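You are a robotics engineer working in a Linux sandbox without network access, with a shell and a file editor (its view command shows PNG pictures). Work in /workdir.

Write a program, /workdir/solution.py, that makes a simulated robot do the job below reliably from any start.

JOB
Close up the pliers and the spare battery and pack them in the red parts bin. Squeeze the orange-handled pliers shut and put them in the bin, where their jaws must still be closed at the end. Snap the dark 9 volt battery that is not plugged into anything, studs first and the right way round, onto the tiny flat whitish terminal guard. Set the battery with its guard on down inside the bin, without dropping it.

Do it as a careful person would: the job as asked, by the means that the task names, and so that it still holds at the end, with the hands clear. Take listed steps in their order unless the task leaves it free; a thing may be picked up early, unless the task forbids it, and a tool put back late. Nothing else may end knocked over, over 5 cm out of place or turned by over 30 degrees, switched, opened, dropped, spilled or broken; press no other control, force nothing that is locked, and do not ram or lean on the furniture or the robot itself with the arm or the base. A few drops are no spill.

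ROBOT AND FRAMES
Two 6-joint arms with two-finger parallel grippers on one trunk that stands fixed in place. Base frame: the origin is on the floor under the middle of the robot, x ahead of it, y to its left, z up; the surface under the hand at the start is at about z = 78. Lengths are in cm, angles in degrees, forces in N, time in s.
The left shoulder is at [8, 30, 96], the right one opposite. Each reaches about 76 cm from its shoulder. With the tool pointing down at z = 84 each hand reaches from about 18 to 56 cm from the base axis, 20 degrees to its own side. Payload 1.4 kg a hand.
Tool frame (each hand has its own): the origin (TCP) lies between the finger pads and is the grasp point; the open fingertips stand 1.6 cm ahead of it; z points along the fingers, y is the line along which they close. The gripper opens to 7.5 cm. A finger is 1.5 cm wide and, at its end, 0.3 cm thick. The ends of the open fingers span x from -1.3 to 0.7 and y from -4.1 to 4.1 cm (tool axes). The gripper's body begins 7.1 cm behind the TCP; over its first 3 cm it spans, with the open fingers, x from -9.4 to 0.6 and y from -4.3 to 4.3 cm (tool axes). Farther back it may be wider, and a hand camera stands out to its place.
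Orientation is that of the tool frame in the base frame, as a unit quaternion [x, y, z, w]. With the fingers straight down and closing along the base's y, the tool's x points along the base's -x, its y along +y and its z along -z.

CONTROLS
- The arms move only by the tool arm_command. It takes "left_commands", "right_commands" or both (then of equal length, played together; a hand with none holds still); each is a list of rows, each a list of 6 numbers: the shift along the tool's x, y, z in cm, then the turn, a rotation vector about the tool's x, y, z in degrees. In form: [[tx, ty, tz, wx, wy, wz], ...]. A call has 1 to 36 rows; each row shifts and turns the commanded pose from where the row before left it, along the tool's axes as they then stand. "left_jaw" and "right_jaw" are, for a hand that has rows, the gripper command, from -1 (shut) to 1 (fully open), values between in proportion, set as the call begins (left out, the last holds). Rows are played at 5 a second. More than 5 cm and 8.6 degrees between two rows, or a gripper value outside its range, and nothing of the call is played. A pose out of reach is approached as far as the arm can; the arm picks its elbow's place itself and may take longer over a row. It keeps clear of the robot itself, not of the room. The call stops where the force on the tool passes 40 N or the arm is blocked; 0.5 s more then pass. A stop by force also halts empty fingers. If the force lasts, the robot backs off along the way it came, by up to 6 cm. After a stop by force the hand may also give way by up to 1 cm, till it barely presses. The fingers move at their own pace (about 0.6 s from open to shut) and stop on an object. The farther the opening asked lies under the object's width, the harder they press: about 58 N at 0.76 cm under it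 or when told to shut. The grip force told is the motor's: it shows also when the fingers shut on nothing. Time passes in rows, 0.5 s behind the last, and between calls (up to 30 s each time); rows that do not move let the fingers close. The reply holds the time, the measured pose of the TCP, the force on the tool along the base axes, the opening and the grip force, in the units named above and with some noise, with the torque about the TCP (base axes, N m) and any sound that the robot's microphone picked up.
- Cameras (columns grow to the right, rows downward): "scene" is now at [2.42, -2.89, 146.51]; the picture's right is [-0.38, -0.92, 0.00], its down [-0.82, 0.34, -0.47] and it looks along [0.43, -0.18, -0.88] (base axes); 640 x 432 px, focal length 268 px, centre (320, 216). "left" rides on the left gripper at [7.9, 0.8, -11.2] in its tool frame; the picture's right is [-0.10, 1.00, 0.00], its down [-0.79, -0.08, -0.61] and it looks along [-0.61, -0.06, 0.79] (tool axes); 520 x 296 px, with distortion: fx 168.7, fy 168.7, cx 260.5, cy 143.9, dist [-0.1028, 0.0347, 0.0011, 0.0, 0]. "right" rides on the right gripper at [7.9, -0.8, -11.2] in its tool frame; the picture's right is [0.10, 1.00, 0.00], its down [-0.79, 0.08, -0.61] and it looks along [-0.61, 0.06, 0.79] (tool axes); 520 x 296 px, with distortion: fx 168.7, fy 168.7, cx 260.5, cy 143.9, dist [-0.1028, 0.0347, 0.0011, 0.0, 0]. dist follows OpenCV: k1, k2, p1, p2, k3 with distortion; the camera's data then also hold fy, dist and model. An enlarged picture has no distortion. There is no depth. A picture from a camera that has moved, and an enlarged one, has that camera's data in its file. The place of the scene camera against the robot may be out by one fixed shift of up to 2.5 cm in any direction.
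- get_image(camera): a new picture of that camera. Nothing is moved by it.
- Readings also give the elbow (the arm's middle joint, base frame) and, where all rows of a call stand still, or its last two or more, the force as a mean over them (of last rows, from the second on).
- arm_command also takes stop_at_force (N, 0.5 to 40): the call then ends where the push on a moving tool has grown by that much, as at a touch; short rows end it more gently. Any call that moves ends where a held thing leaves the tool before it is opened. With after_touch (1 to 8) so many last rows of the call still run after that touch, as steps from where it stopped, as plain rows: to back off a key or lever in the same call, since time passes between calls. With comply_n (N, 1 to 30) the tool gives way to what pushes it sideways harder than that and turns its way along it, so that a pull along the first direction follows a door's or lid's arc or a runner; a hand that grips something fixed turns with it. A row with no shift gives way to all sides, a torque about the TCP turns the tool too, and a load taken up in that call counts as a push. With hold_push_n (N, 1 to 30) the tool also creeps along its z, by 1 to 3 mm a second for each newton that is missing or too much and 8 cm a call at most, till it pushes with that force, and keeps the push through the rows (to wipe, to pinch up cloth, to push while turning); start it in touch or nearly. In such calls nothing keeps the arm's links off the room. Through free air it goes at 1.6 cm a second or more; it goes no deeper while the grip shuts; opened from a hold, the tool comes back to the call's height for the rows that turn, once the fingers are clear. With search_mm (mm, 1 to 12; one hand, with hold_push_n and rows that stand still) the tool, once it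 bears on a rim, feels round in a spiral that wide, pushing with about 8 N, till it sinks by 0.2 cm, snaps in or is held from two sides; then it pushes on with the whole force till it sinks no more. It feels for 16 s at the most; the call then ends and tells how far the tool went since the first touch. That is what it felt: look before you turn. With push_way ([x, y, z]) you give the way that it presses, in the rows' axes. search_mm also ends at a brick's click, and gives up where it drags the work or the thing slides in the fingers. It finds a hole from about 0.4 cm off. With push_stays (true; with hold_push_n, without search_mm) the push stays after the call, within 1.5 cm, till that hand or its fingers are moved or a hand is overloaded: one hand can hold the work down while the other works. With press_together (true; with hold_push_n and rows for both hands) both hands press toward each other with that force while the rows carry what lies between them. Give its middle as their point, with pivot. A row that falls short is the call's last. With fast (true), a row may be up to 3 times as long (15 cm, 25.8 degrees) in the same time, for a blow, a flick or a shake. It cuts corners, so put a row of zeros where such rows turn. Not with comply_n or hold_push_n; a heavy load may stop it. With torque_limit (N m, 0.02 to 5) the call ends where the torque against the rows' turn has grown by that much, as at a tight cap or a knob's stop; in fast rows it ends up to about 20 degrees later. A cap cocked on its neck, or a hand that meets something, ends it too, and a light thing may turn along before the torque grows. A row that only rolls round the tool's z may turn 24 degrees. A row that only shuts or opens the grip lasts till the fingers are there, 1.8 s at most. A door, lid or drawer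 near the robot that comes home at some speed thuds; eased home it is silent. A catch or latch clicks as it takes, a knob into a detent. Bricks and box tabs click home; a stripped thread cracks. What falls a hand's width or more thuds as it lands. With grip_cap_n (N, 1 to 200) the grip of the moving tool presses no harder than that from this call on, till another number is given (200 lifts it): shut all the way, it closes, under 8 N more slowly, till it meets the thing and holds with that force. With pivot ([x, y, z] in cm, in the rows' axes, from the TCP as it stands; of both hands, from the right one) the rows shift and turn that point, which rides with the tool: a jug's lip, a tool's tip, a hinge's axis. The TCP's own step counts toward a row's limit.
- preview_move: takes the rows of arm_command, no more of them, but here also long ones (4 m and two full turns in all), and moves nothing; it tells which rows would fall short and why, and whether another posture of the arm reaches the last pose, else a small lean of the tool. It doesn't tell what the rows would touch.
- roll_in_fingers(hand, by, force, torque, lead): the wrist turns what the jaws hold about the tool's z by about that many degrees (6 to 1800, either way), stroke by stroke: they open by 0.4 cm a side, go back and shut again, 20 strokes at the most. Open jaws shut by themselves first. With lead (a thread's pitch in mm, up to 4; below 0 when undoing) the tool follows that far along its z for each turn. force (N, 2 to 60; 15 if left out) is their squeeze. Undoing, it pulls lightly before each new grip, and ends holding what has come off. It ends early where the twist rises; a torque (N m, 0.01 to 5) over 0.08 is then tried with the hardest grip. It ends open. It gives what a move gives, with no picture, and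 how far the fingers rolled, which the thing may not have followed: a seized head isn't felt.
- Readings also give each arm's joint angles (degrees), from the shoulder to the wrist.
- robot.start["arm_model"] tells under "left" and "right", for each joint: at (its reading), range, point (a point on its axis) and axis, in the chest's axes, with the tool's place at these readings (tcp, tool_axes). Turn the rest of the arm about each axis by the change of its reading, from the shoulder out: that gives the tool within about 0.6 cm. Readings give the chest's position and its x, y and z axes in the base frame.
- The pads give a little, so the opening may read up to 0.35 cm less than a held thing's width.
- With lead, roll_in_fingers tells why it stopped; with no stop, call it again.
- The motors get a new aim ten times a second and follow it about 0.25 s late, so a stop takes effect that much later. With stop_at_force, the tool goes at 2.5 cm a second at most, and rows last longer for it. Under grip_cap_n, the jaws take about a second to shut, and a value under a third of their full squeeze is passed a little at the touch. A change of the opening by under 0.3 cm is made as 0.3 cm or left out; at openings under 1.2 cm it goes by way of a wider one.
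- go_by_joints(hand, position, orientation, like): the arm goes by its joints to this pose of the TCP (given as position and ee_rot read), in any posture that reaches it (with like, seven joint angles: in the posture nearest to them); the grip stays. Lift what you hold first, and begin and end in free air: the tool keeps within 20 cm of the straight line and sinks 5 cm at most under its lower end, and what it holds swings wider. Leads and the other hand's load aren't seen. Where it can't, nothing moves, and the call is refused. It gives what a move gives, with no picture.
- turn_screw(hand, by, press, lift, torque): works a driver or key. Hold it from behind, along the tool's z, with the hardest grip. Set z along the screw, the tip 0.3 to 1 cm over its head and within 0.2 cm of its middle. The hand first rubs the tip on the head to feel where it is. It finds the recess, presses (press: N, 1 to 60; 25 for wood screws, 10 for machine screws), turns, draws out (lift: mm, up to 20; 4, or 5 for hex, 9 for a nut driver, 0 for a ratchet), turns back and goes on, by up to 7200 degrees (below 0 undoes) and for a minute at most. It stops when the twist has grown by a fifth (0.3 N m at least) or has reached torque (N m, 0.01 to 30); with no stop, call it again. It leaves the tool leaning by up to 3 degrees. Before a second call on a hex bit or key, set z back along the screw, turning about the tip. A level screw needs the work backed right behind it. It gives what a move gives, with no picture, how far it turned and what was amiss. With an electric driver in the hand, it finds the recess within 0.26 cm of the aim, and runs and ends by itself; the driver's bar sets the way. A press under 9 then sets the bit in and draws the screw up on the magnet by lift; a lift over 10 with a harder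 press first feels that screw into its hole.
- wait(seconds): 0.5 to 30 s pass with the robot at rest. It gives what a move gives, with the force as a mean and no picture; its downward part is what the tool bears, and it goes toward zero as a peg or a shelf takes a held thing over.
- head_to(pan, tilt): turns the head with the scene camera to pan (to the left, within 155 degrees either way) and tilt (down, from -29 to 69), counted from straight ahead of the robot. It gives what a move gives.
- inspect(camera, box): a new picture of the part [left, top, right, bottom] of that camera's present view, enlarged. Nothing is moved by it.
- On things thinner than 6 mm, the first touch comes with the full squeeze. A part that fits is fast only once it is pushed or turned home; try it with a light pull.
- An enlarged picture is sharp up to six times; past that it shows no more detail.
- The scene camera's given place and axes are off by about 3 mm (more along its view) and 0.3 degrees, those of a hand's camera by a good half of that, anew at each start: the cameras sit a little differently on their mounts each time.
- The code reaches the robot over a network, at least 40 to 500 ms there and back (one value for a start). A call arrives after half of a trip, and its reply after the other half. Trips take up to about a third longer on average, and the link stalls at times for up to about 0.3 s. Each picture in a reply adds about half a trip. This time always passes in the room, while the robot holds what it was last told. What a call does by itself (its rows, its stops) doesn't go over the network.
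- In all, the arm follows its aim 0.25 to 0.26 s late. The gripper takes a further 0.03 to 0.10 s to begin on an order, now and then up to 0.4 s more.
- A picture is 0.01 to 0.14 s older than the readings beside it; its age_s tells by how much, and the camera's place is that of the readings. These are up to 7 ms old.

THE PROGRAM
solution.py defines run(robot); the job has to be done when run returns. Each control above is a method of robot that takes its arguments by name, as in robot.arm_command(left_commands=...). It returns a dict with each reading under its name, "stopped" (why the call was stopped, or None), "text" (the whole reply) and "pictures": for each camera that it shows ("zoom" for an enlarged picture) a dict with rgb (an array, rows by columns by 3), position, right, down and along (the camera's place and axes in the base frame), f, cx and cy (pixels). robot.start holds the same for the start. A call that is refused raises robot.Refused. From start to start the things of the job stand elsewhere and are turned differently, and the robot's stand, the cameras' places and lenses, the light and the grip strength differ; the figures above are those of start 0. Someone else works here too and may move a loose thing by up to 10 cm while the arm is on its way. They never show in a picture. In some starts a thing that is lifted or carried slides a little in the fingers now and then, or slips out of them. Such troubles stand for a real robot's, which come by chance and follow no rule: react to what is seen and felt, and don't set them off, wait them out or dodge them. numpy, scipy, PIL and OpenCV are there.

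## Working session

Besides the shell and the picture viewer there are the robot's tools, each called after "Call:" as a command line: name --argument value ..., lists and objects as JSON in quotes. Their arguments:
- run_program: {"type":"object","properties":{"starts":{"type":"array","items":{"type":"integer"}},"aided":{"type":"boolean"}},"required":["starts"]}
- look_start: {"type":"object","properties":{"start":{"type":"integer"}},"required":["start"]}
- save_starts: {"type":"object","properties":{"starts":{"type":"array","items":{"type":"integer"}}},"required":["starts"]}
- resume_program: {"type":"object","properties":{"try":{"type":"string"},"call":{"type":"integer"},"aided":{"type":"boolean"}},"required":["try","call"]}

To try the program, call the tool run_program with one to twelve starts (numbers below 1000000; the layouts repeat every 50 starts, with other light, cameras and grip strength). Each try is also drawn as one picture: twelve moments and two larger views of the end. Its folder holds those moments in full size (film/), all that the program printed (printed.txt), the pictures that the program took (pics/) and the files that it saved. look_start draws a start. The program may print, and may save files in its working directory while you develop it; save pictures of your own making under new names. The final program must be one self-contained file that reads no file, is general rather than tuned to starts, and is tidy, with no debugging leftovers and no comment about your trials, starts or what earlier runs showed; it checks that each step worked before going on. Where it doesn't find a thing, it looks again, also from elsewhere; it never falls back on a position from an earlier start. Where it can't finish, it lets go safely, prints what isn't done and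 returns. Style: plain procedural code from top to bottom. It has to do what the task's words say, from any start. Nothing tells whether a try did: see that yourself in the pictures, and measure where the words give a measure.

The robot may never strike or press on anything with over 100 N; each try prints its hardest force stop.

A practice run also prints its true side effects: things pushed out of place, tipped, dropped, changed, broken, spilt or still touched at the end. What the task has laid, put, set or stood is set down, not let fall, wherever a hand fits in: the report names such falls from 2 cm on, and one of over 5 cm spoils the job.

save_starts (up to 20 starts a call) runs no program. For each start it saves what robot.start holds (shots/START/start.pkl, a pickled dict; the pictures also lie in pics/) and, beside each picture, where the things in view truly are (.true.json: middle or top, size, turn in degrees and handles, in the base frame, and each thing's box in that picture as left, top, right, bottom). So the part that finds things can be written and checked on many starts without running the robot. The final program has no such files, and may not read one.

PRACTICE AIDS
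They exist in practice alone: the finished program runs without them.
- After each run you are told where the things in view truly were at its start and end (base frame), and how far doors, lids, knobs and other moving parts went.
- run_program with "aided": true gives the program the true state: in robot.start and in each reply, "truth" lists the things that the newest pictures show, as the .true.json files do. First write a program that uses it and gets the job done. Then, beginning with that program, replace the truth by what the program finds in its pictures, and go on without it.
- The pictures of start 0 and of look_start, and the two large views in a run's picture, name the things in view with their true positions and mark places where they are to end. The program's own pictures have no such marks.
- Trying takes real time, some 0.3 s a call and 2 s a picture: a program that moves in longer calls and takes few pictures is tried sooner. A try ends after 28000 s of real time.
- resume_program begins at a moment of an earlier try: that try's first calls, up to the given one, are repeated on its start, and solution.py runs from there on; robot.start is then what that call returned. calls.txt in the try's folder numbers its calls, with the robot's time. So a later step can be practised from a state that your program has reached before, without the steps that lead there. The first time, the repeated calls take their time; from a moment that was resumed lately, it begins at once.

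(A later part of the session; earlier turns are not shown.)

```bash
cd /workdir && cat src/c_sight.py src/d_motion.py
```

```text
# ---------------------------------------------------------------- pictures

GRID = block(np.arange(12, 84, 0.25), np.arange(-60, 60, 0.25), (TABLE,)).reshape(288, 480, 3)
ON_TABLE = np.eye(3)
HALF_TURN = frame(axes=turn("z", 180))


def as_view(picture, correction):
    pose = frame(picture["position"], Rotation.from_matrix(np.c_[picture["right"], picture["down"], picture["along"]]).as_matrix())
    return {"rgb": picture["rgb"], "pose": correction @ pose, "f": picture["f"], "centre": np.array([picture["cx"], picture["cy"]])}


def project(view, points):
    local = (points - view["pose"][:3, 3]) @ view["pose"][:3, :3]
    return view["centre"] + view["f"] * local[..., :2] / np.maximum(local[..., 2:], 0.1)


def whole_view(camera):
    return cameras[camera] if camera == "scene" else dict(cameras[camera], pose=tool(camera) @ cameras[camera]["pose"])


def picture(camera, points, margin=0.0):
    """An enlarged picture of the part of the view in which the points lie, with so many cm around them."""
    whole = whole_view(camera)
    size = np.array(whole["rgb"].shape[1::-1])
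    pixels = np.clip(project(whole, points), 0, size)
    extent = np.ptp(pixels, axis=0) + 2 * margin * whole["f"] / norm(points - whole["pose"][:3, 3], axis=1).min()
    half = size / 2 * np.clip((extent / size).max(), 1 / 6, 1)
    middle = np.clip((pixels.min(0) + pixels.max(0)) / 2, half, size - half)
    box = [int(round(value)) for value in np.r_[middle - half, middle + half]]
    correction = frame((0, 0, state["head error"])) if camera == "scene" else tool(camera) @ inv(reading(camera))
    return dict(as_view(link["robot"].inspect(camera=camera, box=box)["pictures"]["zoom"], correction), camera=camera)


def picture_of(camera, name, margin):
    return picture(camera, apply(things[name], shape_of(name)["points"]), margin)


def pierced(eye, points, pose, planes, margin=0.0, beyond=False):
    """Whether the lines of sight to the points pass through a convex piece, before the points or also beyond them."""
    normals = planes[:, :3] @ pose[:3, :3].T
    outside = normals @ (eye - pose[:3, 3]) + planes[:, 3] - margin
    rates = (points - eye) @ normals.T + 1e-9
    crossings = -outside / rates
    enter, leave = np.where(rates < 0, crossings, 0).max(1), np.where(rates > 0, crossings, 9).min(1)
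    return np.maximum(enter, 0) < (leave if beyond else np.minimum(leave, 1 - 0.6 / norm(points - eye, axis=1)))


def in_sight(camera, points):
    """Whether a hand's camera shows the points, well clear of its own fingers and of the bin."""
    view = whole_view(camera)
    shown = (abs(project(view, points) / view["centre"] - 1) < 0.75).all(1)
    for pose, body, margin in ((tool(camera), hand_shape(camera, gap_of(camera)), 0.8), (things["bin"], bin_shape(), 3)):
        for part in body["pieces"][:5]:
            shown &= ~pierced(view["pose"][:3, 3], points, pose, part["planes"], margin)
    return shown


def outline(view, name, pose, body=None):
    """The points of a thing's outline that the view shows, the ways out of the outline there and their colour cues."""
    body = body or shape_of(name)
    eye = view["pose"][:3, 3]
    points, ways, first, second = (body["edges"] @ pose[:3, :3].T).transpose(1, 0, 2)
    points = points + pose[:3, 3]
    rays = points - eye
    out = np.cross(rays, ways)
    pixels = project(view, points)
    keep = ((rays * first).sum(1) * (rays * second).sum(1) < 0) & (norm(out, axis=1) > 0.3 * norm(rays, axis=1))
    keep &= (pixels > 4).all(1) & (pixels < np.array(view["rgb"].shape[1::-1]) - 5).all(1)
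    out = out[keep] * (np.sign((out * (first + second)).sum(1)) / (norm(out, axis=1) + 1e-9))[keep, None]
    points, cues = points[keep], body["cues"][keep].astype(int)
    hidden = np.any([pierced(eye, points + 0.05 * out, pose, part["planes"], beyond=True) for part in body["pieces"]], 0) & (cues < LABEL)
    for other in set(things) - {name}:
        for part in shape_of(other)["pieces"]:
            hidden |= pierced(eye, points, things[other], part["planes"], 0.1, beyond=other != "bin" and name != "battery")
            if other == "bin" and name == "pliers":
                cues[(cues == GRIP) & pierced(eye, points, things[other], part["planes"], beyond=True)] = GRIP_ON_RED
    if view["camera"] != "scene":
        for part in hand_shape(view["camera"], gap_of(view["camera"]))["pieces"][:5]:
            hidden |= pierced(eye, points, tool(view["camera"]), part["planes"], 0.2, beyond=True)
    return points[~hidden], out[~hidden], cues[~hidden]


def across(view, out):
    """The outline's normals in the picture."""
    normals = out @ view["pose"][:3, :2]
    return normals / norm(normals, axis=1)[:, None]


def contrast(view, blur, pixels, normals, cues):
    """How much each point's cue falls from inside to outside, at each of its places in the picture."""
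    result = np.full(pixels.shape[:2], -1, "f4")
    for cue in np.unique(cues):
        some = cues == cue
        for mix in CUES[cue]:
            if (mix, blur) not in view:
                smooth = cv2.GaussianBlur(view["rgb"] @ np.float32(mix), (0, 0), blur)
                view[mix, blur] = np.dstack([cv2.Sobel(smooth, -1, way, 1 - way, ksize=1) for way in (1, 0)]) * (-1.25 * blur / 255)
            slopes = cv2.remap(view[mix, blur], pixels[some].astype("f4"), None, cv2.INTER_LINEAR)
            result[some] = np.maximum(result[some], (slopes * normals[some, None]).sum(2))
    return result


def pixels_per_cm(view, name, pose):
    return view["f"] / norm(middle_of(name, pose) - view["pose"][:3, 3])


def search(view, name, poses, reach, axes=ON_TABLE):
    """Slides the thing from each of the poses along the first two axes. Gives how well its outline fits at best, and where."""
    scale = pixels_per_cm(view, name, poses[0])
    step = max(2 / scale, reach / 14)
    shifts = block(*[np.arange(-(reach // step), reach // step + 1) * step] * 2, (0,)) @ axes.T
    best = -1, poses[0]
    for pose in poses:
        points, out, cues = outline(view, name, pose)
        if len(points) > 20:
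            points, out, cues = (values[::len(points) // 70 + 1] for values in (points, out, cues))
            falls = contrast(view, min(round(step * scale), 8), project(view, points[:, None] + shifts), across(view, out), cues)
            scores = np.clip(falls, -0.03, 0.12).mean(0)
            if scores.max() > best[0]:
                best = scores.max(), moved(pose, shifts[scores.argmax()])
    return best


def fit(view, name, pose, spread, prior=None, axes=ON_TABLE, about=None):
    """Pulls the outline onto the picture's edges. Gives the share of it that then lies on an edge, and the pose.

    spread tells how far the pose may be from the prior along the axes and round them (about a point), in cm and degrees.
    """
    prior, stiffness = pose if prior is None else prior, np.array(spread, float) ** -2
    about = middle_of(name, prior) if about is None else about
    extent = min(shape_of(name)["size"] * pixels_per_cm(view, name, pose), 500)
    leeway = max(1.5, extent / 125)
    for span in np.geomspace(max(extent / 16, 6), 2 * leeway, 8):
        points, out, cues = outline(view, name, pose)
        if len(points) < 25:
            return 0.0, pose
        normals, trials = across(view, out), np.linspace(-span, span, 41)
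        falls = contrast(view, 1.2 if span < 10 else 2, project(view, points)[:, None] + normals[:, None] * trials[:, None], normals, cues)
        best = (falls * (1 - 0.4 * (trials / span) ** 2)).argmax(1)
        peaks = falls[np.arange(len(points)), best]
        lobes = np.maximum(falls - 0.6 * peaks[:, None], 0) * (abs(trials - trials[best, None]) < 3)
        offsets = lobes @ trials / (lobes.sum(1) + 1e-9)
        middle = apply(pose @ inv(prior), about)
        gains = view["f"] / ((points - view["pose"][:3, 3]) @ view["pose"][:3, 2]) / norm(out @ view["pose"][:3, :2], axis=1)
        effects = gains[:, None] * np.c_[out @ axes, np.radians(np.cross(points - middle, out) @ axes)]
        away = np.r_[(middle - about) @ axes, difference(prior, pose)[1] @ axes]
        change, noise = np.zeros(6), span / 4
        for _ in range(6):
            weights = np.clip(peaks / 0.1, 0, 1) ** 2 / (1 + ((offsets - effects @ change) / noise) ** 2) ** 2 / noise ** 2 / 4
            change = np.linalg.solve(effects.T * weights @ effects + np.diag(stiffness), effects.T * weights @ offsets - stiffness * away)
        pose = moved(turned(pose, rotation(axes @ change[3:]), middle), axes @ change[:3])
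    return np.mean((abs(offsets - effects @ change) < leeway) & (peaks > 0.03)), pose


def spun(name, pose, angles, axis=(0, 0, 1)):
    return [turned(pose, rotation(np.multiply(axis, angle)), middle_of(name, pose)) for angle in angles]


# ---------------------------------------------------------------- finding the things

def from_above(view, height):
    """Maps over the table's grid, at that height, of where the view shows each colour."""
    rgb = cv2.remap(view["rgb"], project(view, GRID + (0, 0, height)).astype("f4"), None, cv2.INTER_LINEAR) + 6.0
    red, green, blue = rgb.transpose(2, 0, 1)
    wood = np.median(rgb[(red > 1.15 * green) & (red < 1.9 * green) & (green > 1.35 * blue)], axis=0)
    shown = rgb.sum(2) > 18
    red, green, blue = np.log(rgb / wood).transpose(2, 0, 1)
    warm, cool = red - green, blue - green
    return {"wood": (abs(warm) < 0.25) & (cool < 0.4) & (red > -0.8), "bin": warm > 0.3,
            "pliers": (warm > 0.3) & (cool < 0.4) & (red > 0), "battery": (red < -0.75) & (warm < 0.25) & shown,
            "guard": (blue > 0.55) & (cool > 0.4) & (warm < 0)}


def blurred(mask, cm):
    return cv2.GaussianBlur(mask.astype("f4"), (0, 0), cm * 4)


def likely_places(view, name):
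    """Places where the view shows a patch of the thing's colour and size that is no other known thing, the likeliest first."""
    height, size = {"bin": (6, 6), "pliers": (1, 4), "battery": (2.3, 1), "guard": (0.3, 0.8)}[name]
    colours = from_above(view, height)
    score = blurred(colours[name], size)
    if name in ("battery", "guard"):
        score -= 1.5 * blurred(~colours["wood"] & ~colours["bin"], 3)
    peaks = (score == cv2.dilate(score, np.ones((8 * int(size + 1) + 1,) * 2))) & (score > 0.03)
    places = GRID[peaks][np.argsort(GRID[peaks][:, 0] / 200 - score[peaks])]
    known = [(things[other], shape_of(other)) for other in set(things) - {"bin"}]
    for pose, body in known + [(tool(hand), hand_shape(hand, gap_of(hand))) for hand in SIDE if name != "bin"]:
        for part in body["pieces"][:5 if body["size"] > 25 else None]:
            places = places[~pierced(view["pose"][:3, 3], places + (0, 0, height), pose, part["planes"], 0.5, beyond=True)]
    return places[:3]


def fit_opening(view, pose, spread):
    """Fits the pliers with openings near the one believed, and keeps the best."""
    trials = []
    for state["opening"] in range(max(state["opening"] - 6, 0), min(state["opening"] + 6, PLIERS_OPEN) + 1, 3):
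        trials.append((*fit(view, "pliers", pose, spread), state["opening"]))
    share, pose, state["opening"] = max(trials, key=lambda trial: trial[0] - trial[2] / 300)
    return share, pose


def find(view, name):
    """Looks closely at the likely places for a thing, and keeps its pose if its outline fits at one of them."""
    things.pop(name, None)
    forms = [(state["opening"], state["face"], side) for side in ((0, 0), (90, 0), (0, 90), (180, 0))[:4 if name == "battery" else 1]]
    if name == "pliers":
        forms = [(opening, face, (0, 0)) for opening in (PLIERS_OPEN, PLIERS_OPEN // 2, 0) for face in (1, -1)]
    for place in likely_places(view, name):
        reach = {"bin": 5, "pliers": 5, "battery": 2, "guard": 1}[name]
        close = picture(view["camera"], place + block((0,), (0,), (0, 9 if name == "bin" else 2)), shape_of(name)["size"] / 2 + reach)
        trials = []
        for state["opening"], state["face"], side in forms:
            pose = levelled(name, frame(place, turn("xy", side)) @ frame(-shape_of(name)["middle"]))
            angles = range(-180, 0 if reach < 5 and 90 not in side else 180, 10 if reach < 5 else 6)
            pose = search(close, name, spun(name, pose, angles), reach)[1]
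            trials.append((*fit(close, name, pose, (3, 3, 1.5 if name == "bin" else 0.3, 0.5, 0.5, 8)), state["opening"], state["face"]))
        share, pose, state["opening"], state["face"] = max(trials, key=lambda trial: trial[0])
        if name == "pliers":
            share, pose = fit_opening(close, pose, (1, 1, 0.3, 0.5, 0.5, 4))
        if share > 0.6:
            if name == "bin" and view["camera"] == "scene":
                state["head error"] += TABLE - pose[2, 3]
            things[name] = levelled(name, pose)
            if name == "guard":
                find_ring(close)
            return


def face_on(view, pose, height, half=(1.3, 0.7)):
    """The brightness over a thing's face at that height of its frame, 20 cells to the cm, with its x along the rows."""
    cells = block(np.linspace(-half[0], half[0], round(40 * half[0]) + 1), np.linspace(-half[1], half[1], round(40 * half[1]) + 1), (height,))
    pixels = project(view, apply(pose, cells)).astype("f4").reshape(round(40 * half[0]) + 1, -1, 2)
    return cv2.remap(view["rgb"].mean(2, dtype="f4"), pixels, None, cv2.INTER_LINEAR)


def find_ring(view):
    """Turns the guard's frame so that its ring, which casts more shade than its small stud, lies toward +x."""
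    face = face_on(view, things["guard"], GUARD_TOP + 0.1)
    shade = np.maximum(np.median(face) - face, 0) ** 2
    if shade[:len(face) // 2].sum() > shade[len(face) // 2:].sum():
        things["guard"] = things["guard"] @ HALF_TURN


def read_studs(view):
    """How much the carried battery's end looks as believed, with its small stud toward +x, and how much the other way round."""
    face = np.sqrt(face_on(view, things["battery"], 0.05, (4.5, 4.5)))
    scores = {1: 0, -1: 0}
    for scale, way in itertools.product((19, 21, 23), scores):
        x, y = np.mgrid[-24:25, -14:15] / scale
        ring, stud = np.hypot(x + 0.635 * way, y), np.hypot(x - 0.635 * way, y)
        likeness = cv2.matchTemplate(face, blurred((abs(ring - 0.36) < 0.06) | (stud < 0.28), 0.25), cv2.TM_CCOEFF_NORMED)
        hole, top = (cv2.matchTemplate(face, (radii < 0.18).astype("f4"), cv2.TM_CCORR) for radii in (ring, stud))
        scores[way] = max(scores[way], (likeness * (top > 1.5 * hole)).max())
    return scores.values()


def map_free_table(view):
    """Keeps, for each place on the grid, how far it is from the table's edge and from all that is not part of the job."""
    wood = cv2.morphologyEx(from_above(view, 0)["wood"].astype("u1"), cv2.MORPH_OPEN, np.ones((9, 9)))
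    top = cv2.fillConvexPoly(np.zeros_like(wood), cv2.convexHull(cv2.findNonZero(wood)), 1)
    free = cv2.morphologyEx(wood, cv2.MORPH_CLOSE, np.ones((3, 3))).ravel() > 0
    for name in set(things) - {"bin"}:
        for part in shape_of(name)["pieces"]:
            free[~free] = pierced(view["pose"][:3, 3], GRID.reshape(-1, 3)[~free], things[name], part["planes"], 1.5, beyond=True)
    state["free"] = cv2.distanceTransform(free.reshape(top.shape) * top, cv2.DIST_L2, 5) / 4


# ---------------------------------------------------------------- moving

STIFFNESS = np.array([80, 80, 80, 12, 10, 10])      # of the joints, N m per radian
SHOULDER = np.array([0, 1, 0, 0, 0, 0])
FIRM = 33           # N, the hardest push


def note(reply):
    link.update(reply)
    if held:
        things[held["name"]] = tool(held["hand"]) @ held["pose"]
    if "snap" in str(reply.get("heard")) and held.get("name") == "battery":
        state["guarded"] = True


def apart(pose, other):
    """How far apart poses are, in cm, with 2.5 degrees counted as a cm."""
    shift, angle = difference(pose, other)
    return np.maximum(norm(shift, axis=-1), norm(angle, axis=-1) / 2.5)


def setting_out(hand):
    """Where the hand is, leaving out that part of its lag which only large turns of the joints would make good."""
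    def lag(poses):
        return np.concatenate(difference(as_seen(hand, wanted[hand]), poses), -1) * (1, 1, 1, 0.25, 0.25, 0.25)

    q = joints(hand, as_seen(hand, wanted[hand]))[0]
    effects = lag(tool_poses(hand, q + np.eye(6))) - lag(tool_poses(hand, q))
    return as_read(hand, tool_poses(hand, q + np.linalg.solve(effects @ effects.T + 0.007 * np.eye(6), effects @ lag(tool(hand))))[0])


def strain(hand):
    return aim[hand][:3, 3] - reading(hand)[:3, 3]


def command(hand, poses):
    """Moves the hand's aim by the steps from where the hand is through the poses."""
    way = [setting_out(hand), *as_read(hand, tool_poses(hand, joints(hand, poses)[0]))]
    wanted[hand] = way[-1]
    play(hand, way)


def play(hand, poses):
    """Moves the hand's aim by the steps between the poses."""
    way = [poses[0]]
    for pose in poses[1:]:
        count = int(apart(way[-1], pose) / 3) + 1
        way += list(between(way[-1], pose, np.arange(1, count + 1) / count))
    steps = inv(way[:-1]) @ way[1:]
    note(link["robot"].arm_command(**{hand + "_commands": np.c_[steps[:, :3, 3], rotation_vector(steps[:, :3, :3])].tolist()}))
    aim[hand] = aim[hand] @ inv(way[0]) @ way[-1]
    stopped = link["stopped"] or "out of reach" in link["text"] and f"the {hand} arm is at the end of its reach"
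    if stopped:
        aim[hand] = wanted[hand] = reading(hand)
    if held.get("hand") == hand and gap_of(hand) < held["gap"] - 1:
        name = held["name"]
        held.clear()
        del things[name]
        raise Trouble(f"the {name} slipped out of the fingers")
    if stopped:
        raise Trouble(stopped)


def set_gap(hand, gap, force=200):
    note(link["robot"].arm_command(**{hand + "_commands": [[0.0] * 6], hand + "_jaw": 2 * gap / FULL_GAP - 1}, grip_cap_n=force))
    note(link["robot"].wait(seconds=0.5))


def follow(hand, path, carefully, watch=False):
    """Goes along a path, watching the bin if told so; carefully, in short steps and no further if the hand is held up."""
    length = np.r_[0, np.cumsum(apart(path[:-1], path[1:]))]
    step, rows = (0.6, 2) if carefully else (2, 7)
    marks = path[np.searchsorted(length, np.linspace(0, length[-1], int(length[-1] / step) + 2)[1:] - 1e-6)]
    before = strain(hand)
    for count, first in enumerate(range(0, len(marks), rows)):
        command(hand, marks[first:first + rows])
        if carefully and norm(strain(hand) - before) > 3:
            command(hand, moved(tool(hand), before - strain(hand)))
            raise Trouble(f"the {hand} hand was held up")
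        if watch and (count % 3 == 2 or not carefully):
            sight_bin(hand, 1.0 if carefully else 2.5)


def settle(hand, goal, tolerance=0.15):
    for _ in range(4):
        if apart(tool(hand), goal) > tolerance:
            command(hand, goal)


def rise(hand, height=HOVER):
    follow(hand, raised(tool(hand), np.linspace(0, height, 50)), carefully=True)


def lower(hand, goal, beyond=0.0):
    """Goes straight down to the goal, or so far beyond it, unless the hand meets something. Gives the least height over the goal."""
    free, limit = strain(hand)[2], 2.0
    while (height := tool(hand)[2, 3] - goal[2, 3]) > 0.07 - beyond:
        step = min(0.6 if height > 1.5 else 0.3, height + beyond)
        command(hand, raised(goal, height - step))
        if height - (tool(hand)[2, 3] - goal[2, 3]) > max(0.5 * step, 0.08):
            free, limit = strain(hand)[2], 0.8
        elif free - strain(hand)[2] > limit:
            height = tool(hand)[2, 3] - goal[2, 3]
            command(hand, raised(goal, height + 0.7 * (free - strain(hand)[2])))
            break
    return height


def hop(hand, goal):
    """Lifts the hand and brings it down at a goal nearby; from the end of one hop the next is exact to some tenths of a mm.

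    The shoulder lifts alone till its play is taken up, or the wrist would drag what lies under the hand. All joints
    then come in from one side at an even pace, so that their friction and play leave them alike each time.
    """
    up = joints(hand, raised(tool(hand), np.array([0, 0.6, 1.2])))[0]
    q, above = joints(hand, raised(goal, np.array([0, 2.2])))[0]
    bend = np.copysign(max(2 - abs(above[2] - q[2]), 0), above[2] - q[2])
    descent = np.outer((1, 1, 0.75, 0.5, 0.25, 0), above - q + (-0.8, 0, bend, -bend, 1.6, 1.6))
    wanted[hand] = as_read(hand, goal)
    play(hand, as_read(hand, tool_poses(hand, np.vstack([up[0] + (up - up[0]) * SHOULDER, q + descent]))))


def nodded(hand, depths):
    """The tool's poses as the shoulder alone takes it down by these depths."""
    q = joints(hand, tool(hand))[0]
    heights = tool_poses(hand, q + np.outer((0, 1), SHOULDER))[:, 2, 3]
    return tool_poses(hand, q + np.outer(depths, SHOULDER) / (heights[0] - heights[1]))


def press(hand, point):
    """Pushes straight down on a point that the hand bears on, harder and harder till the guard snaps on, and eases off."""
    q = joints(hand, tool(hand))[0]
    start = tool_poses(hand, q)[0]
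    rises = apply(tool_poses(hand, q + np.eye(6)) @ inv(start), point)[:, 2] - point[2]
    aims = tool_poses(hand, q - np.outer(np.arange(60), np.degrees(np.degrees(rises) / 100 / STIFFNESS)))
    push = 0
    while not state["guarded"] and (more := min(int((FIRM - norm(link[hand + "_contact_force"])) * 0.6), 6, len(aims) - 1 - push)) > 0:
        play(hand, aims[push:push + more + 1])
        push += more
    if push:
        play(hand, aims[np.linspace(push, 0, 12).round().astype(int)])


def travel(hand, goal):
    """Takes the hand to the goal. Before a tight last stretch it looks anew; it gives up there if its load has slid."""
    for last_stretch in (False, True):
        path, least = route(hand, goal)
        room = room_to_pass(hand, path[::10])
        if least < min(room[0], 0) - 0.5:
            raise Trouble(f"the {hand} hand has no free way")
        roomy = np.flatnonzero(room > 2) * 10
        start, end = (len(path), len(path)) if last_stretch or not len(roomy) else (roomy[0], roomy[-1] + 1)
        if start > 0:
            follow(hand, path[:start + 1], carefully=True, watch=start == len(path))
        if end > start + 1:
            follow(hand, path[start:end], carefully=False, watch=end < len(path))
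        if end == len(path):
            break
        if held.get("hand") == hand and check_grip() > 0.6:
            return False
    settle(hand, goal, 0.4)
    return True


def park(*hands):
    for hand in hands:
        if apart(tool(hand), parked(hand)) > 4:
            travel(hand, parked(hand))


def withdraw():
    """Takes both hands up from whatever they are near, and parks them."""
    for hand in sorted(SIDE, key=lambda hand: -apart(tool(hand), parked(hand))):
        if tool(hand)[2, 3] < TABLE + 7:
            rise(hand)
        park(hand)
```

```bash
cd /workdir && cat src/e_look.py src/f_job.py
```

```text
# ---------------------------------------------------------------- looking

def correct(hand, change):
    """Sets the hand's readings right, so that what it saw at some pose comes to lie at change @ pose."""
    shift, angle = difference(reading(hand), change @ tool(hand))
    error[hand] = shift, rotation(angle)
    note({})


def sight_bin(hand, reach=2.5):
    """Sets the hand's readings right by the bin, if its camera shows enough of that. reach tells how far off they may be."""
    known = things["bin"]
    if len(outline(whole_view(hand), "bin", known)[0]) < 30 + 20 * min(reach, 3):
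        return False
    view = picture_of(hand, "bin", reach)
    pose = search(view, "bin", spun("bin", known, np.arange(-2, 3) * reach * 0.6), reach)[1] if reach > 1 else known
    for _ in range(2):
        share, pose = fit(view, "bin", pose, reach * np.array((0.3, 0.3, 0.2, 0.6, 0.6, 0.6)), known, about=tool(hand)[:3, 3])
    if share > 0.6:
        correct(hand, known @ inv(pose))
    return share > 0.6


def look(hand, name, reach=2.5, moved_itself=True):
    """Finds a thing that lies before the hand's camera anew, and sets the hand's height and tilt right by it.

    Where the thing is not taken to have moved, the rest of the difference is put down to the hand as well.
    """
    view = picture_of(hand, name, reach)
    pose = search(view, name, spun(name, things[name], (-10, -5, 0, 5, 10)), reach)[1]
    share, pose = fit(view, name, pose, (3, 3, 0.6, 0.2, 0.2, 10))
    if name == "pliers":
        share, pose = fit_opening(view, pose, (1, 1, 0.3, 0.1, 0.1, 4))
    if share < 0.55:
        raise Trouble(f"the {name} is not where it was")
    if moved_itself:
        things[name] = levelled(name, pose)
    correct(hand, things[name] @ inv(pose))
    return view


def check_grip():
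    """Finds how the carried thing lies in the fingers. Gives how far it has slid."""
    name, hand, before = held["name"], held["hand"], held["pose"]
    view, axes = picture_of(hand, name, 1.0), tool(hand)[:3, [0, 2, 1]]
    spread = 0.5, 0.5, 0.2, 2, 2, 6
    share, pose = fit(view, name, things[name], (0.3, 0.3, 0.2, 1, 1, 1), axes=axes, about=tool(hand)[:3, 3])
    if share < 0.7:
        poses = [turned(things[name], rotation(axes[:, 2] * angle), tool(hand)[:3, 3]) for angle in range(-40, 41, 4)]
        again = fit(view, name, search(view, name, poses, 1.5, axes)[1], spread, axes=axes, about=tool(hand)[:3, 3])
        if again[0] > share + 0.15:
            share, pose = again
    if share < 0.45:
        raise Trouble(f"the {name} cannot be seen in the fingers")
    held.update(pose=inv(tool(hand)) @ pose, gap=gap_of(hand))
    note({})
    return norm(apply(held["pose"], shape_of(name)["points"]) - apply(before, shape_of(name)["points"]), axis=1).max()


def misfit(height):
    """The shift and the turn that would bring the carried battery square over the guard, from so far above its studs."""
    hand = held["hand"]
    view = picture_of(hand, "battery", 1.2)
    battery = fit(view, "battery", things["battery"], (0.15, 0.15, 0.1, 0.7, 0.7, 0.7), axes=tool(hand)[:3, [0, 2, 1]])[1]
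    held["pose"], things["battery"] = inv(tool(hand)) @ battery, battery
    table = lowest(battery, block((-0.7, 0.7), (-0.2, 0.2), (0,))) - height - STUDS_MEET
    guard = search(view, "guard", spun("guard", resting("guard", things["guard"], table), (-10, -5, 0, 5, 10)), 0.8)[1]
    share, guard = fit(view, "guard", guard, (1, 1, 0.01, 0.1, 0.1, 10))
    if share < 0.5:
        raise Trouble("the guard cannot be seen under the battery")
    things["guard"] = levelled("guard", guard)
    shift, angle = difference(battery, guard)
    return shift * (1, 1, 0), angle * (0, 0, 1)


def check_guard():
    """Looks whether the guard hangs under the lifted battery or still lies on the table; a snap that was heard counts too."""
    view = picture(held["hand"], np.array([things[name][:3, 3] for name in ("battery", "guard")]), 2.5)
    heard, state["guarded"] = state["guarded"], False
    lying = fit(view, "guard", search(view, "guard", [things["guard"]], 1.0)[1], (0.5, 0.5, 0.3, 0.2, 0.2, 5))[0]
    hanging = fit(view, "guard", things["battery"] @ frame((0, 0, -GUARD_TOP)), (0.15, 0.15, 0.1, 1, 1, 2))[0]
    state["guarded"] = bool(hanging + 0.6 * heard > lying + 0.5)


LOOKOUTS = (None, (-2, 24, 40), (-10, 3, 20), (-24, 16, 10))


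def lookout(hand, ahead, aside, inward):
    """A pose so far ahead of the bin and toward the hand's side, or as near there as the arm reaches, looking so far inward."""
    way = (things["bin"][:3, 3] + (ahead, aside * SIDE[hand], 0) - shoulder(hand))[:2]
    place = shoulder(hand) + (*way * np.clip(norm(way), 30, 50) / norm(way), 2)
    return frame(place, pointing(-inward * SIDE[hand], 25))


def survey(*names):
    """Finds the bin and these things from the head, and whatever it misses from the hands, in one place after another."""
    withdraw()
    for name in {*names, state["guarded"] and "guard"}:
        things.pop(name, None)
    before = things.get("bin")
    view = picture("scene", GRID.reshape(-1, 3))
    for name in ("bin", *names):
        find(view, name)
    if "bin" not in things:
        raise Trouble("the bin cannot be found")
    for name in set(things) - {"bin", *names, held.get("name")}:
        things[name] = things["bin"] @ inv(before) @ things[name]
    for hand in SIDE:
        sight_bin(hand, 6.0)
    for place, hand in itertools.product(LOOKOUTS, SIDE):
        if missing := [name for name in names if name not in things]:
            if place:
                travel(hand, lookout(hand, *place))
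                sight_bin(hand)
            view = picture(hand, GRID.reshape(-1, 3))
            for name in missing:
                find(view, name)
            park(hand)
    map_free_table(picture("scene", GRID.reshape(-1, 3)))
    for name in set(names) - set(things):
        raise Trouble(f"the {name} cannot be found")
    if "battery" in names:
        state["studs seen"] = False


# ---------------------------------------------------------------- handling

THINGS = ("pliers", "battery", "guard")
TRIES = 10
SHUT = 3            # degrees of opening up to which the pliers count as shut


def close_round(name, hand, grip, width):
    """Brings the open fingers down round a thing and shuts them."""
    park(other_hand(hand))
    set_gap(hand, min(width + PLAY_TO_GRIP, FULL_GAP))
    travel(hand, raised(on_floor(things[name] @ grip), HOVER))
    look(hand, name, moved_itself=sight_bin(hand))
    if rooms(name, things[name][None], [(hand, grip, width, 0)])[0, 0] < -0.3:
        raise Trouble(f"the {name} lies where the {hand} hand has no room")
    settle(hand, raised(on_floor(things[name] @ grip), HOVER - 1))
    look(hand, name, 0.7)
    beyond = 0.8 if name == "guard" else 0
    if lower(hand, on_floor(things[name] @ grip), beyond) > 0.5 + beyond:
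        rise(hand)
        raise Trouble(f"the fingers did not get down beside the {name}")
    set_gap(hand, 0, 20 if name == "guard" else 200)


def open_and_rise(hand, play):
    held.clear()
    set_gap(hand, min(gap_of(hand) + play, FULL_GAP))
    rise(hand)


def pick_up(name, hand, grip, width):
    close_round(name, hand, grip, width)
    if not 1.2 < gap_of(hand) < width + 0.5:
        open_and_rise(hand, 2 * PLAY_TO_GRIP)
        raise Trouble(f"the fingers did not shut on the {name}")
    pose = inv(tool(hand)) @ things[name]
    pose = squared(pose, (0, 1, 0), apply(pose, grip[:3, 3]))
    held.update(name=name, hand=hand, gap=gap_of(hand), pose=moved(pose, apply(pose, grip[:3, 3]) * (0, -1, 0)))
    rise(hand)
    check_grip()


def set_down(goal):
    """Lowers the carried thing till it bears on what is under it, lets go and looks whether it has stayed."""
    name, hand = held["name"], held["hand"]
    settle(hand, raised(goal, HOVER) @ inv(held["pose"]))
    if abs(lower(hand, goal @ inv(held["pose"]), beyond=1.2)) > 1.15:
        rise(hand)
        raise Trouble(f"the {name} did not come down where it should")
    things[name] = levelled(name, things[name])
    open_and_rise(hand, PLAY_TO_LEAVE + 0.2 if in_bin(name, goal) else PLAY_TO_GRIP)
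    look(hand, name, 1.5)


def bring_over(name, goals, onto=None):
    """Carries a thing till it hangs over one of the goals, gripping it anew on the way where need be. Gives that goal."""
    for _ in range(12):
        hand, grip, width, goal, final = choose(name, goals(name), onto)
        if not held:
            pick_up(name, hand, grip, width)
        elif onto and not state["studs seen"]:
            look_at_studs()
        elif travel(hand, raised(goal, HOVER) @ grip) and check_grip() < 0.8:
            if final:
                return goal
            set_down(goal)
    raise Trouble(f"the {name} could not be brought into place")


def look_at_studs():
    """Turns the battery's studs toward the other hand's camera, and its frame so that the small stud lies toward +x."""
    hand, camera = held["hand"], other_hand(held["hand"])
    set_gap(camera, 1.5)
    places = GRID[::8, ::8][state["free"][::8, ::8] > 5]
    poses = frame(dice.choice(places, 20000) + np.outer(dice.uniform(5, 20, 20000), (0, 0, 1)), Rotation.random(20000, dice).as_matrix())
    rays = poses[:, :3, 3] - whole_view(camera)["pose"][:3, 3]
    facing = (rays * poses[:, :3, 2]).sum(1) / norm(rays, axis=1)
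    q, slack = joints(hand, poses @ inv(held["pose"]))
    cost = norm(rays, axis=1) / 20 - 4 * facing + poses[:, 2, 3] / 10 + abs(q - joints(hand, tool(hand))[0]).max(1) / 60
    good = np.flatnonzero((facing > 0.75) & (slack > 8) & (norm(rays, axis=1) > 25) & in_sight(camera, poses[:, :3, 3]))
    good = good[room_to_pass(hand, poses[good] @ inv(held["pose"])) > AMPLE]
    if not len(good):
        raise Trouble("the battery's studs cannot be turned toward a camera")
    travel(hand, poses[good[cost[good].argmin()]] @ inv(held["pose"]))
    check_grip()
    believed, other_way = read_studs(picture(camera, things["battery"][None, :3, 3], 4.5))
    set_gap(camera, FULL_GAP)
    state["studs seen"] = abs(believed - other_way) > 0.15
    if state["studs seen"] and other_way > believed:
        held["pose"] = held["pose"] @ HALF_TURN
        note({})


# ---------------------------------------------------------------- the job

def squeeze_pliers():
    grips = grips_of("jaws")
    worth = enough(rooms("pliers", things["pliers"][None], grips)[:, 0]) - [grip[3] for grip in grips]
    hand, grip, width, _ = grips[worth.argmax()]
    close_round("pliers", hand, grip, width)
    state["opening"] = 0
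    open_and_rise(hand, PLAY_TO_GRIP)
    look(hand, "pliers", 1.5)
    if state["opening"] > SHUT:
        raise Trouble("the pliers did not shut")


def pack_pliers():
    if state["opening"] > SHUT:
        squeeze_pliers()
    if held or not in_bin("pliers", things["pliers"]):
        set_down(bring_over("pliers", goals_in_bin))
    if state["opening"] > SHUT or not in_bin("pliers", things["pliers"]):
        raise Trouble("the pliers do not lie shut in the bin")


def line_up(level, offset):
    """Hops till the shoulder's arc would land the battery's studs on the guard's, off by so much. Gives the height left."""
    hand = held["hand"]
    goal = raised(tool(hand), 1.4)
    for count in range(12):
        hop(hand, goal)
        height = tool(hand)[2, 3] - level
        shift, angle = misfit(height)
        start, end = apply(nodded(hand, (0, 1)), held["pose"][:3, 3])
        miss = (shift + offset - (end - start) * height) * (1, 1, 0)
        if height < 0.55 and norm(miss) < 0.07 and norm(angle) < 2.5:
            break
        goal = turned(tool(hand), rotation(angle), things["battery"][:3, 3])
        goal = moved(goal, (miss + (end - start) * (height - 0.35)) * (1 if count < 2 else 0.6))
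    return height


def seat_battery(offset):
    """Sets the battery's studs on the guard's, presses and lifts it again.

    Once touched, the guard goes along with the battery. So a first touch only tells its height, and the battery is
    lined up just above that.
    """
    hand = held["hand"]
    seated = frame((0, 0, STUDS_MEET)) @ inv(held["pose"])
    settle(hand, raised(things["guard"] @ seated, 2))
    look(hand, "guard", 0.7)
    lower(hand, things["guard"] @ seated, beyond=1.0)
    if not state["guarded"]:
        height = line_up(tool(hand)[2, 3], offset)
        play(hand, as_read(hand, nodded(hand, np.linspace(0, height + 0.1, 4))))
        log('MISS', misfit(0)[0][:2])
        press(hand, things["battery"][:3, 3])
    hop(hand, raised(tool(hand), 1.5))
    rise(hand, HOVER - 1.5)


def make_room_for_snapping():
    """Moves the guard to a better place, where the battery could hardly be set onto it as it lies."""
    if held.get("name") == "battery" and ease_of_snapping(things["guard"][None])[0] < enough(1):
        set_down(bring_over("battery", goals_on_table))
    if held.get("name") == "guard" or not held and ease_of_snapping(things["guard"][None])[0] < ease_of_snapping(goals_on_table("guard")[0]).max() - 0.15:
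        set_down(bring_over("guard", goals_for_guard))


def snap_battery():
    if state["guarded"]:
        return
    make_room_for_snapping()
    bring_over("battery", goals_on_guard, "guard")
    sight_bin(held["hand"])
    for attempt in range(4):
        look(held["hand"], "guard")
        seat_battery(dice.normal(size=3) * 0.03 * attempt)
        check_grip()
        check_guard()
        if state["guarded"]:
            return
    set_down(bring_over("battery", goals_on_table))
    raise Trouble("the battery does not snap onto the guard")


def pack_battery():
    things.pop("guard", None)
    if held or not in_bin("battery", things["battery"]):
        set_down(bring_over("battery", goals_in_bin))
    if not in_bin("battery", things["battery"]):
        raise Trouble("the battery does not stand in the bin")


def let_go():
    """Puts down what is still carried: on free table, or failing that on what lies under it."""
    try:
        set_down(bring_over(held["name"], goals_on_table))
    except Trouble:
        if held:
            lower(held["hand"], resting(held["name"], things[held["name"]]) @ inv(held["pose"]), beyond=1.2)
            open_and_rise(held["hand"], PLAY_TO_GRIP)


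def begin(robot):
    link["robot"] = robot
    note(robot.start)
    state.update({"opening": PLIERS_OPEN, "face": 1, "guarded": False, "studs seen": False, "head error": 0.0})
    for hand in SIDE:
        error[hand], aim[hand], wanted[hand] = (np.zeros(3), np.eye(3)), reading(hand), reading(hand)
        cameras[hand] = dict(as_view(robot.start["pictures"][hand], inv(reading(hand))), camera=hand)
    note(robot.head_to(pan=0, tilt=57))
    cameras["scene"] = dict(as_view(robot.get_image(camera="scene")["pictures"]["scene"], np.eye(4)), camera="scene")


def run(robot):
    begin(robot)
    steps = [(pack_pliers, "pliers", "the pliers are not packed shut"), (snap_battery, "guard", "the guard is not on the battery"),
             (pack_battery, "battery", "the battery is not packed")]
    for _ in range(TRIES):
        try:
            survey(*sorted({step[1] for step in steps} - {held.get("name"), state["guarded"] and "guard"}, key=THINGS.index))
            while steps:
                steps[0][0]()
                steps.pop(0)
            break
        except (Trouble, robot.Refused) as trouble:
            print(f"Trouble: {trouble}.")
    try:
        if held:
            let_go()
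        withdraw()
    except (Trouble, robot.Refused) as trouble:
        print(f"Trouble: {trouble}.")
    print("Not done: " + "; ".join(step[2] for step in steps) + "." if steps else "Done.")
```

```bash
cd /workdir && cat dev.py build.sh ed.py lg.sh sm.sh views.py t29.py; ls
```

```text
# ================================================================ development hooks
import pickle as _pickle, time as _time, copy as _copy, builtins as _b, traceback as _tb
np.set_printoptions(precision=2, suppress=True, linewidth=190)
_LOG = open('log.txt', 'w'); _T = {}; _N = [0]; _C = {}
_NAMES = {'bin': 'red parts bin', 'battery': 'spare 9 volt battery', 'guard': 'battery terminal guard', 'pliers': 'orange combination pliers'}
def log(*a): _b.print(f"[{link.get('clock', 0):.0f}]", *a, file=_LOG, flush=True)
def print(*a): log('PRINT', *a); _b.print(*a)
def _yaw(X): return float(np.degrees(np.arctan2(X[1, 0], X[0, 0])))
def _d(X): return f"{X[:3, 3]} y{_yaw(X):.1f} t{np.degrees(np.arccos(np.clip(X[2, 2], -1, 1))):.1f}"
def _tr(n):
    t = _T.get(_NAMES[n], {}); s = f"{t.get('centre')} y{t.get('yaw')} t{t.get('tilt')}"
    if n == 'pliers' and 'pliers handle' in _T: s += f" pivot {_T['pliers handle'].get('pivot')} open {_T['pliers handle'].get('now')}"
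    return s
class _Robot:
    def __init__(s, r): s.r = r; s.start = r.start; s.Refused = r.Refused; s.see(r.start)
    def see(s, reply):
        for t in reply.get('truth', []): _T[t['name']] = t
        return reply
    def __getattr__(s, k):
        def call(**kw):
            t = _time.time(); r = s.see(getattr(s.r, k)(**kw)); _N[0] += 1
            _C.setdefault(k, []).append(_time.time() - t)
            odd = [l for l in r.get('text', '').split('\n') if not l.startswith(('left_', 'right_', 'clock', 'chest', 'head pan', 'truth')) and 'joints allow' not in l and 'stops so far' not in l and k != 'inspect']
            if odd: log('  text', _N[0], ' | '.join(odd)[:300])
            if r.get('stopped') or r.get('heard'): log('  !!', k, _N[0], r.get('stopped'), r.get('heard'))
            return r
        return call
_views = []
def _snapshot(view, tag):
    _views.append({'tag': tag, 'view': {k: v for k, v in view.items() if isinstance(k, str)}, 'things': _copy.deepcopy(things), 'state': {k: v for k, v in state.items() if k != 'free'},
                   'held': _copy.deepcopy(held), 'error': _copy.deepcopy(error), 'T': _copy.deepcopy({k: v for k, v in _T.items() if k in _NAMES.values() or k == 'pliers handle'}),
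                   'link': {k: v for k, v in link.items() if k not in ('robot', 'pictures', 'truth', 'arm_model')}, 'call': _N[0]})
_picture = picture
def picture(camera, points, margin=0.0):
    v = _picture(camera, points, margin); _snapshot(v, camera); v['n'] = len(_views) - 1
    return v
_fit = fit
def fit(view, name, pose, spread, prior=None, axes=ON_TABLE, about=None):
    share, out = _fit(view, name, pose, spread, prior, axes, about)
    if 'n' in view: _views[view['n']].setdefault('fits', []).append((name, share, out, state['opening'], state['guarded']))
    if view['camera'] != 'scene': log(f"   fit #{view.get('n')} {view['camera']} {name} {share:.2f} moved {difference(pose, out)[0]} {difference(pose, out)[1]}")
    return share, out
def _wrap(name, after=None, before=None):
    f = globals()[name]
    def g(*a, **k):
        if before: log(name, before(*a, **k))
        r = f(*a, **k)
        if after: log(name, '->', after(r, *a, **k))
        return r
    globals()[name] = g
_err = lambda h: f"err {error[h][0]} {rotation_vector(error[h][1])}"
_wrap('find', lambda r, v, n: f"{n} {_d(things[n]) if n in things else None} open {state['opening']} head {state['head error']:.2f} TRUE {_tr(n)}")
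_wrap('sight_bin', lambda r, h, *a: f"{h} {r} {_err(h)}")
_wrap('look', lambda r, h, n, *a, **k: f"{h} {n} {_d(things[n])} {_err(h)} TRUE {_tr(n)}")
_wrap('check_grip', lambda r: f"slid {r:.2f} gap {held['gap']} in tool {held['pose'][:3, 3]} now {_d(things[held['name']])} TRUE {_tr(held['name'])}")
_wrap('route', lambda r, h, g: f"{h} to {g[:3, 3]} q {joints(h, g)[0][0].round()} least {r[1]:.2f} top {r[0][:, 2, 3].max():.0f} call {_N[0]}")
_wrap('lower', lambda r, h, g, *a, **k: f"{h} height {r:.2f} off {difference(g, tool(h))[0]} {difference(g, tool(h))[1]} F {link[h + '_contact_force']}")
_wrap('set_gap', lambda r, h, g, *a, **k: f"{h} {g:.1f}: {gap_of(h)} force {link[h + '_gripper_force']}")
_wrap('choose', lambda r, n, *a, **k: f"{n} {r[0]} width {r[2]} grip z {r[1][:3, 2]} goal {_d(r[3])} final {r[4]}")
_wrap('misfit', lambda r, h: f"h {h:.2f} off {r[0][:2]} yaw {r[1][2]:.1f} F {link[held['hand'] + '_contact_force']} TRUE {_tr('battery')} {_tr('guard')}")
_wrap('press', lambda r, *a: f"{state['guarded']}")
_wrap('check_guard', lambda r: f"{state['guarded']} {[(f[0], round(f[1], 2)) for f in _views[-1]['fits']]}")
_play = play
def play(hand, way):
    try: _play(hand, way)
    finally:
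        if _V[0]: log(f"     c {tool(hand)[:3, 3]} r {difference(_V[1], tool(hand))[1]} F {link[hand + '_contact_force']} gap {gap_of(hand)} strain {strain(hand)} ")
_V = [0, None]
def _verbose(name):
    f = globals()[name]
    def g(h, goal, *a, **k):
        _V[:] = 1, goal if goal.ndim == 2 else tool(h); log(name, 'goal', _V[1][:3, 3])
        try: return f(h, goal, *a, **k)
        finally: _V[0] = 0
    globals()[name] = g
_verbose('press'); _verbose('lower')
_run = globals().get('run')
def run(robot):
    t0 = _time.time()
    try: (globals().get('experiment') or _run)(_Robot(robot))
    except Exception: log(_tb.format_exc()); _b.print(_tb.format_exc())
    finally:
        log('END calls', _N[0], 'real', round(_time.time() - t0), 'cpu', round(_time.process_time()), {k: (len(v), round(float(np.mean(v)), 2)) for k, v in _C.items()})
        for n in _NAMES: log('  truth', n, _tr(n))
        _pickle.dump(_views, open('views.pkl', 'wb'))
def resume(robot, run, call):
    V = [v for v in _pickle.load(open(f'/workdir/runs/{run}/views.pkl', 'rb')) if v['call'] <= call][-1]
    link['robot'] = robot; note(robot.start); note(robot.wait(seconds=0.5))
    things.update(V['things']); state.update(V['state']); held.update(V['held']); error.update(V['error']); note({})
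    for hand in SIDE:
        aim[hand] = wanted[hand] = reading(hand)
        cameras[hand] = dict(as_view(robot.get_image(camera=hand)["pictures"][hand], inv(reading(hand))), camera=hand)
    cameras["scene"] = dict(as_view(robot.get_image(camera="scene")["pictures"]["scene"], np.eye(4)), camera="scene")
    map_free_table(picture("scene", GRID.reshape(-1, 3)))
#!/bin/bash
# ./build.sh        -> p.py (the program) and solution.py (program + dev hooks [+ experiment file])
# ./build.sh final  -> solution.py = the program alone
cd /workdir; cat src/*.py > p.py
if [ "$1" = final ]; then cp p.py solution.py; else cat p.py dev.py $1 > solution.py; fi
import re
def sub(f,a,b):
    f='src/'+f+'.py' if '.' not in f else f
    s=open(f).read(); assert s.count(a)==1,(f,a,s.count(a)); open(f,'w').write(s.replace(a,b))
def func(f,name,new):
    f='src/'+f+'.py' if '.' not in f else f
    s=open(f).read(); m=re.search(r'^def '+name+r'\(.*?\n(?=\n\n|\Z)',s,re.S|re.M); assert m,name
    open(f,'w').write(s[:m.start()]+new.strip('\n')+'\n'+s[m.end():])
#!/bin/bash
# lg.sh run from_time [to_time] [v]
grep -v "text [0-9]* [a-z]* joints allow" runs/$1/log.txt | awk -v a=$2 -v b=${3:-9999} '{t=substr($1,2)+0; if (t>=a && t<=b) print}' | { if [ "$4" = v ]; then cat; else grep -v "fit #\|     c \|lower goal\|sight_bin\|set_gap"; fi; } | sed 's/  */ /g' | cut -c1-${W:-210}
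#!/bin/bash
# sm.sh run : one summary per start
for d in runs/$1_start*; do echo "== ${d#runs/}: $(grep -c . $d/log.txt) lines, $(grep 'END calls' $d/log.txt | cut -c1-40)"; grep "PRINT\|Traceback\|Error\|!!\|MISS\|choose" $d/log.txt | sed 's/  */ /g; s/choose -> //; s/grip z.*goal/goal/' | cut -c1-${W:-110}; done
"""python3 views.py run cols width [indices]  -> v/a.png with the last fit of each picture drawn"""
from off import *
def restore(V):
    things.clear();things.update(V['things']);state.update(V['state']);held.clear();held.update(V['held']);error.update(V['error']);link.update(V['link'])
    return dict(V['view'])
def load(run): return pickle.load(open(f'runs/{run}/views.pkl','rb'))
if __name__=='__main__':
    ims=[]
    for run in sys.argv[1].split(','):
      Vs=load(run)
      for i in [int(a) for a in sys.argv[4:]] or range(len(Vs)):
        if i>=len(Vs):continue
        V=Vs[i];v=restore(V);im=v['rgb'].copy();tag=f"{run[-2:]}#{i} {V['tag']}"
        if V.get('fits'):
            n,sh,X,state['opening'],state['guarded']=max(V['fits'],key=lambda f:f[1]);draw(v,n,X,im);tag+=f" {n} {sh:.2f}"
        cv2.putText(im,tag,(4,22),0,0.7,(0,255,255),2);ims.append(im)
    sheet(ims,int(sys.argv[2]),int(sys.argv[3]))
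from t8 import *
def br(name,goals,onto=None):
    out=''
    for k in range(3):
        t=time.time()
        try:h,g,w,goal,final=choose(name,goals(name),onto)
        except Trouble as e: return out+' FAIL '+str(e)
        G=[(h,g,w,0)]
        here=rooms(name,things[name][None],G)[0,0];there=rooms(name,goal[None],G,onto,0.7)[0,0]
        own=distance(goal,shape_of(name)['points'],obstacles('left',name,onto))[0]
        out+=f" {'>' if k else ''}{h[0]} w{w:.1f} p{np.degrees(np.arccos(-g[2,2])):.0f} {here:.1f}/{there:.1f}/{own:.1f}"+(f" t{np.degrees(np.arccos(min(goal[2,2],1))):.0f}" if goals==goals_in_bin and final else '')
        things[name]=goal
        if final:return out
    return out+' LOOP'
for s in range(int(sys.argv[1]),int(sys.argv[2])):
    setup(s);state['opening']=0;t=time.time()
    line=f"{s} P"+br('pliers',goals_in_bin)
    things['pliers']=levelled('pliers',things['pliers'])
    if ease_of_snapping(things["guard"][None])[0] < ease_of_snapping(goals_on_table("guard")[0]).max() - 0.15:
        line+=' |G'+br('guard',goals_for_guard)
    line+=' |S'+br('battery',goals_on_guard,'guard')
    things.pop('guard');state['guarded']=True;things['battery']=levelled('battery',things['battery'])
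    line+=' |B'+br('battery',goals_in_bin)
    sl=min(joints(h,lookout(h,*pl))[1][0] for h in SIDE for pl in LOOKOUTS[1:])
    print(line,f"lk {sl:.0f} {time.time()-t:.0f}s",flush=True)
bak
build.sh
dev.py
e1.py
e2.py
e3.py
e4.py
e5.py
e6.py
e7.py
ed.py
err.pkl
fitbin0.py
kin.py
lg.sh
lib0.py
lib1.py
lib2.py
log.txt
mont.py
o1.txt
o2.txt
off.py
old
p.py
pics
runs
shots
show.py
sm.sh
solution.py
src
start0
studs.pkl
t1.py
t10.py
t11.py
t12.py
t13.py
t14.py
t15.py
t16.py
t17.py
t18.py
t19.py
t2.py
t20.py
t21.py
t22.py
t23.py
t24.py
t25.py
t26.py
t27.py
t28.py
t29.py
t3.py
t30.py
t31.py
t32.py
t33.py
t34.py
t35.py
t4.py
t5.py
t6.py
t7.py
t8.py
t9.py
tab.py
top.py
tr.py
v
views.py
vis.py
x1.py
x2.py
x3.py
x4.py
x5.py
x6.py
x7.py
```

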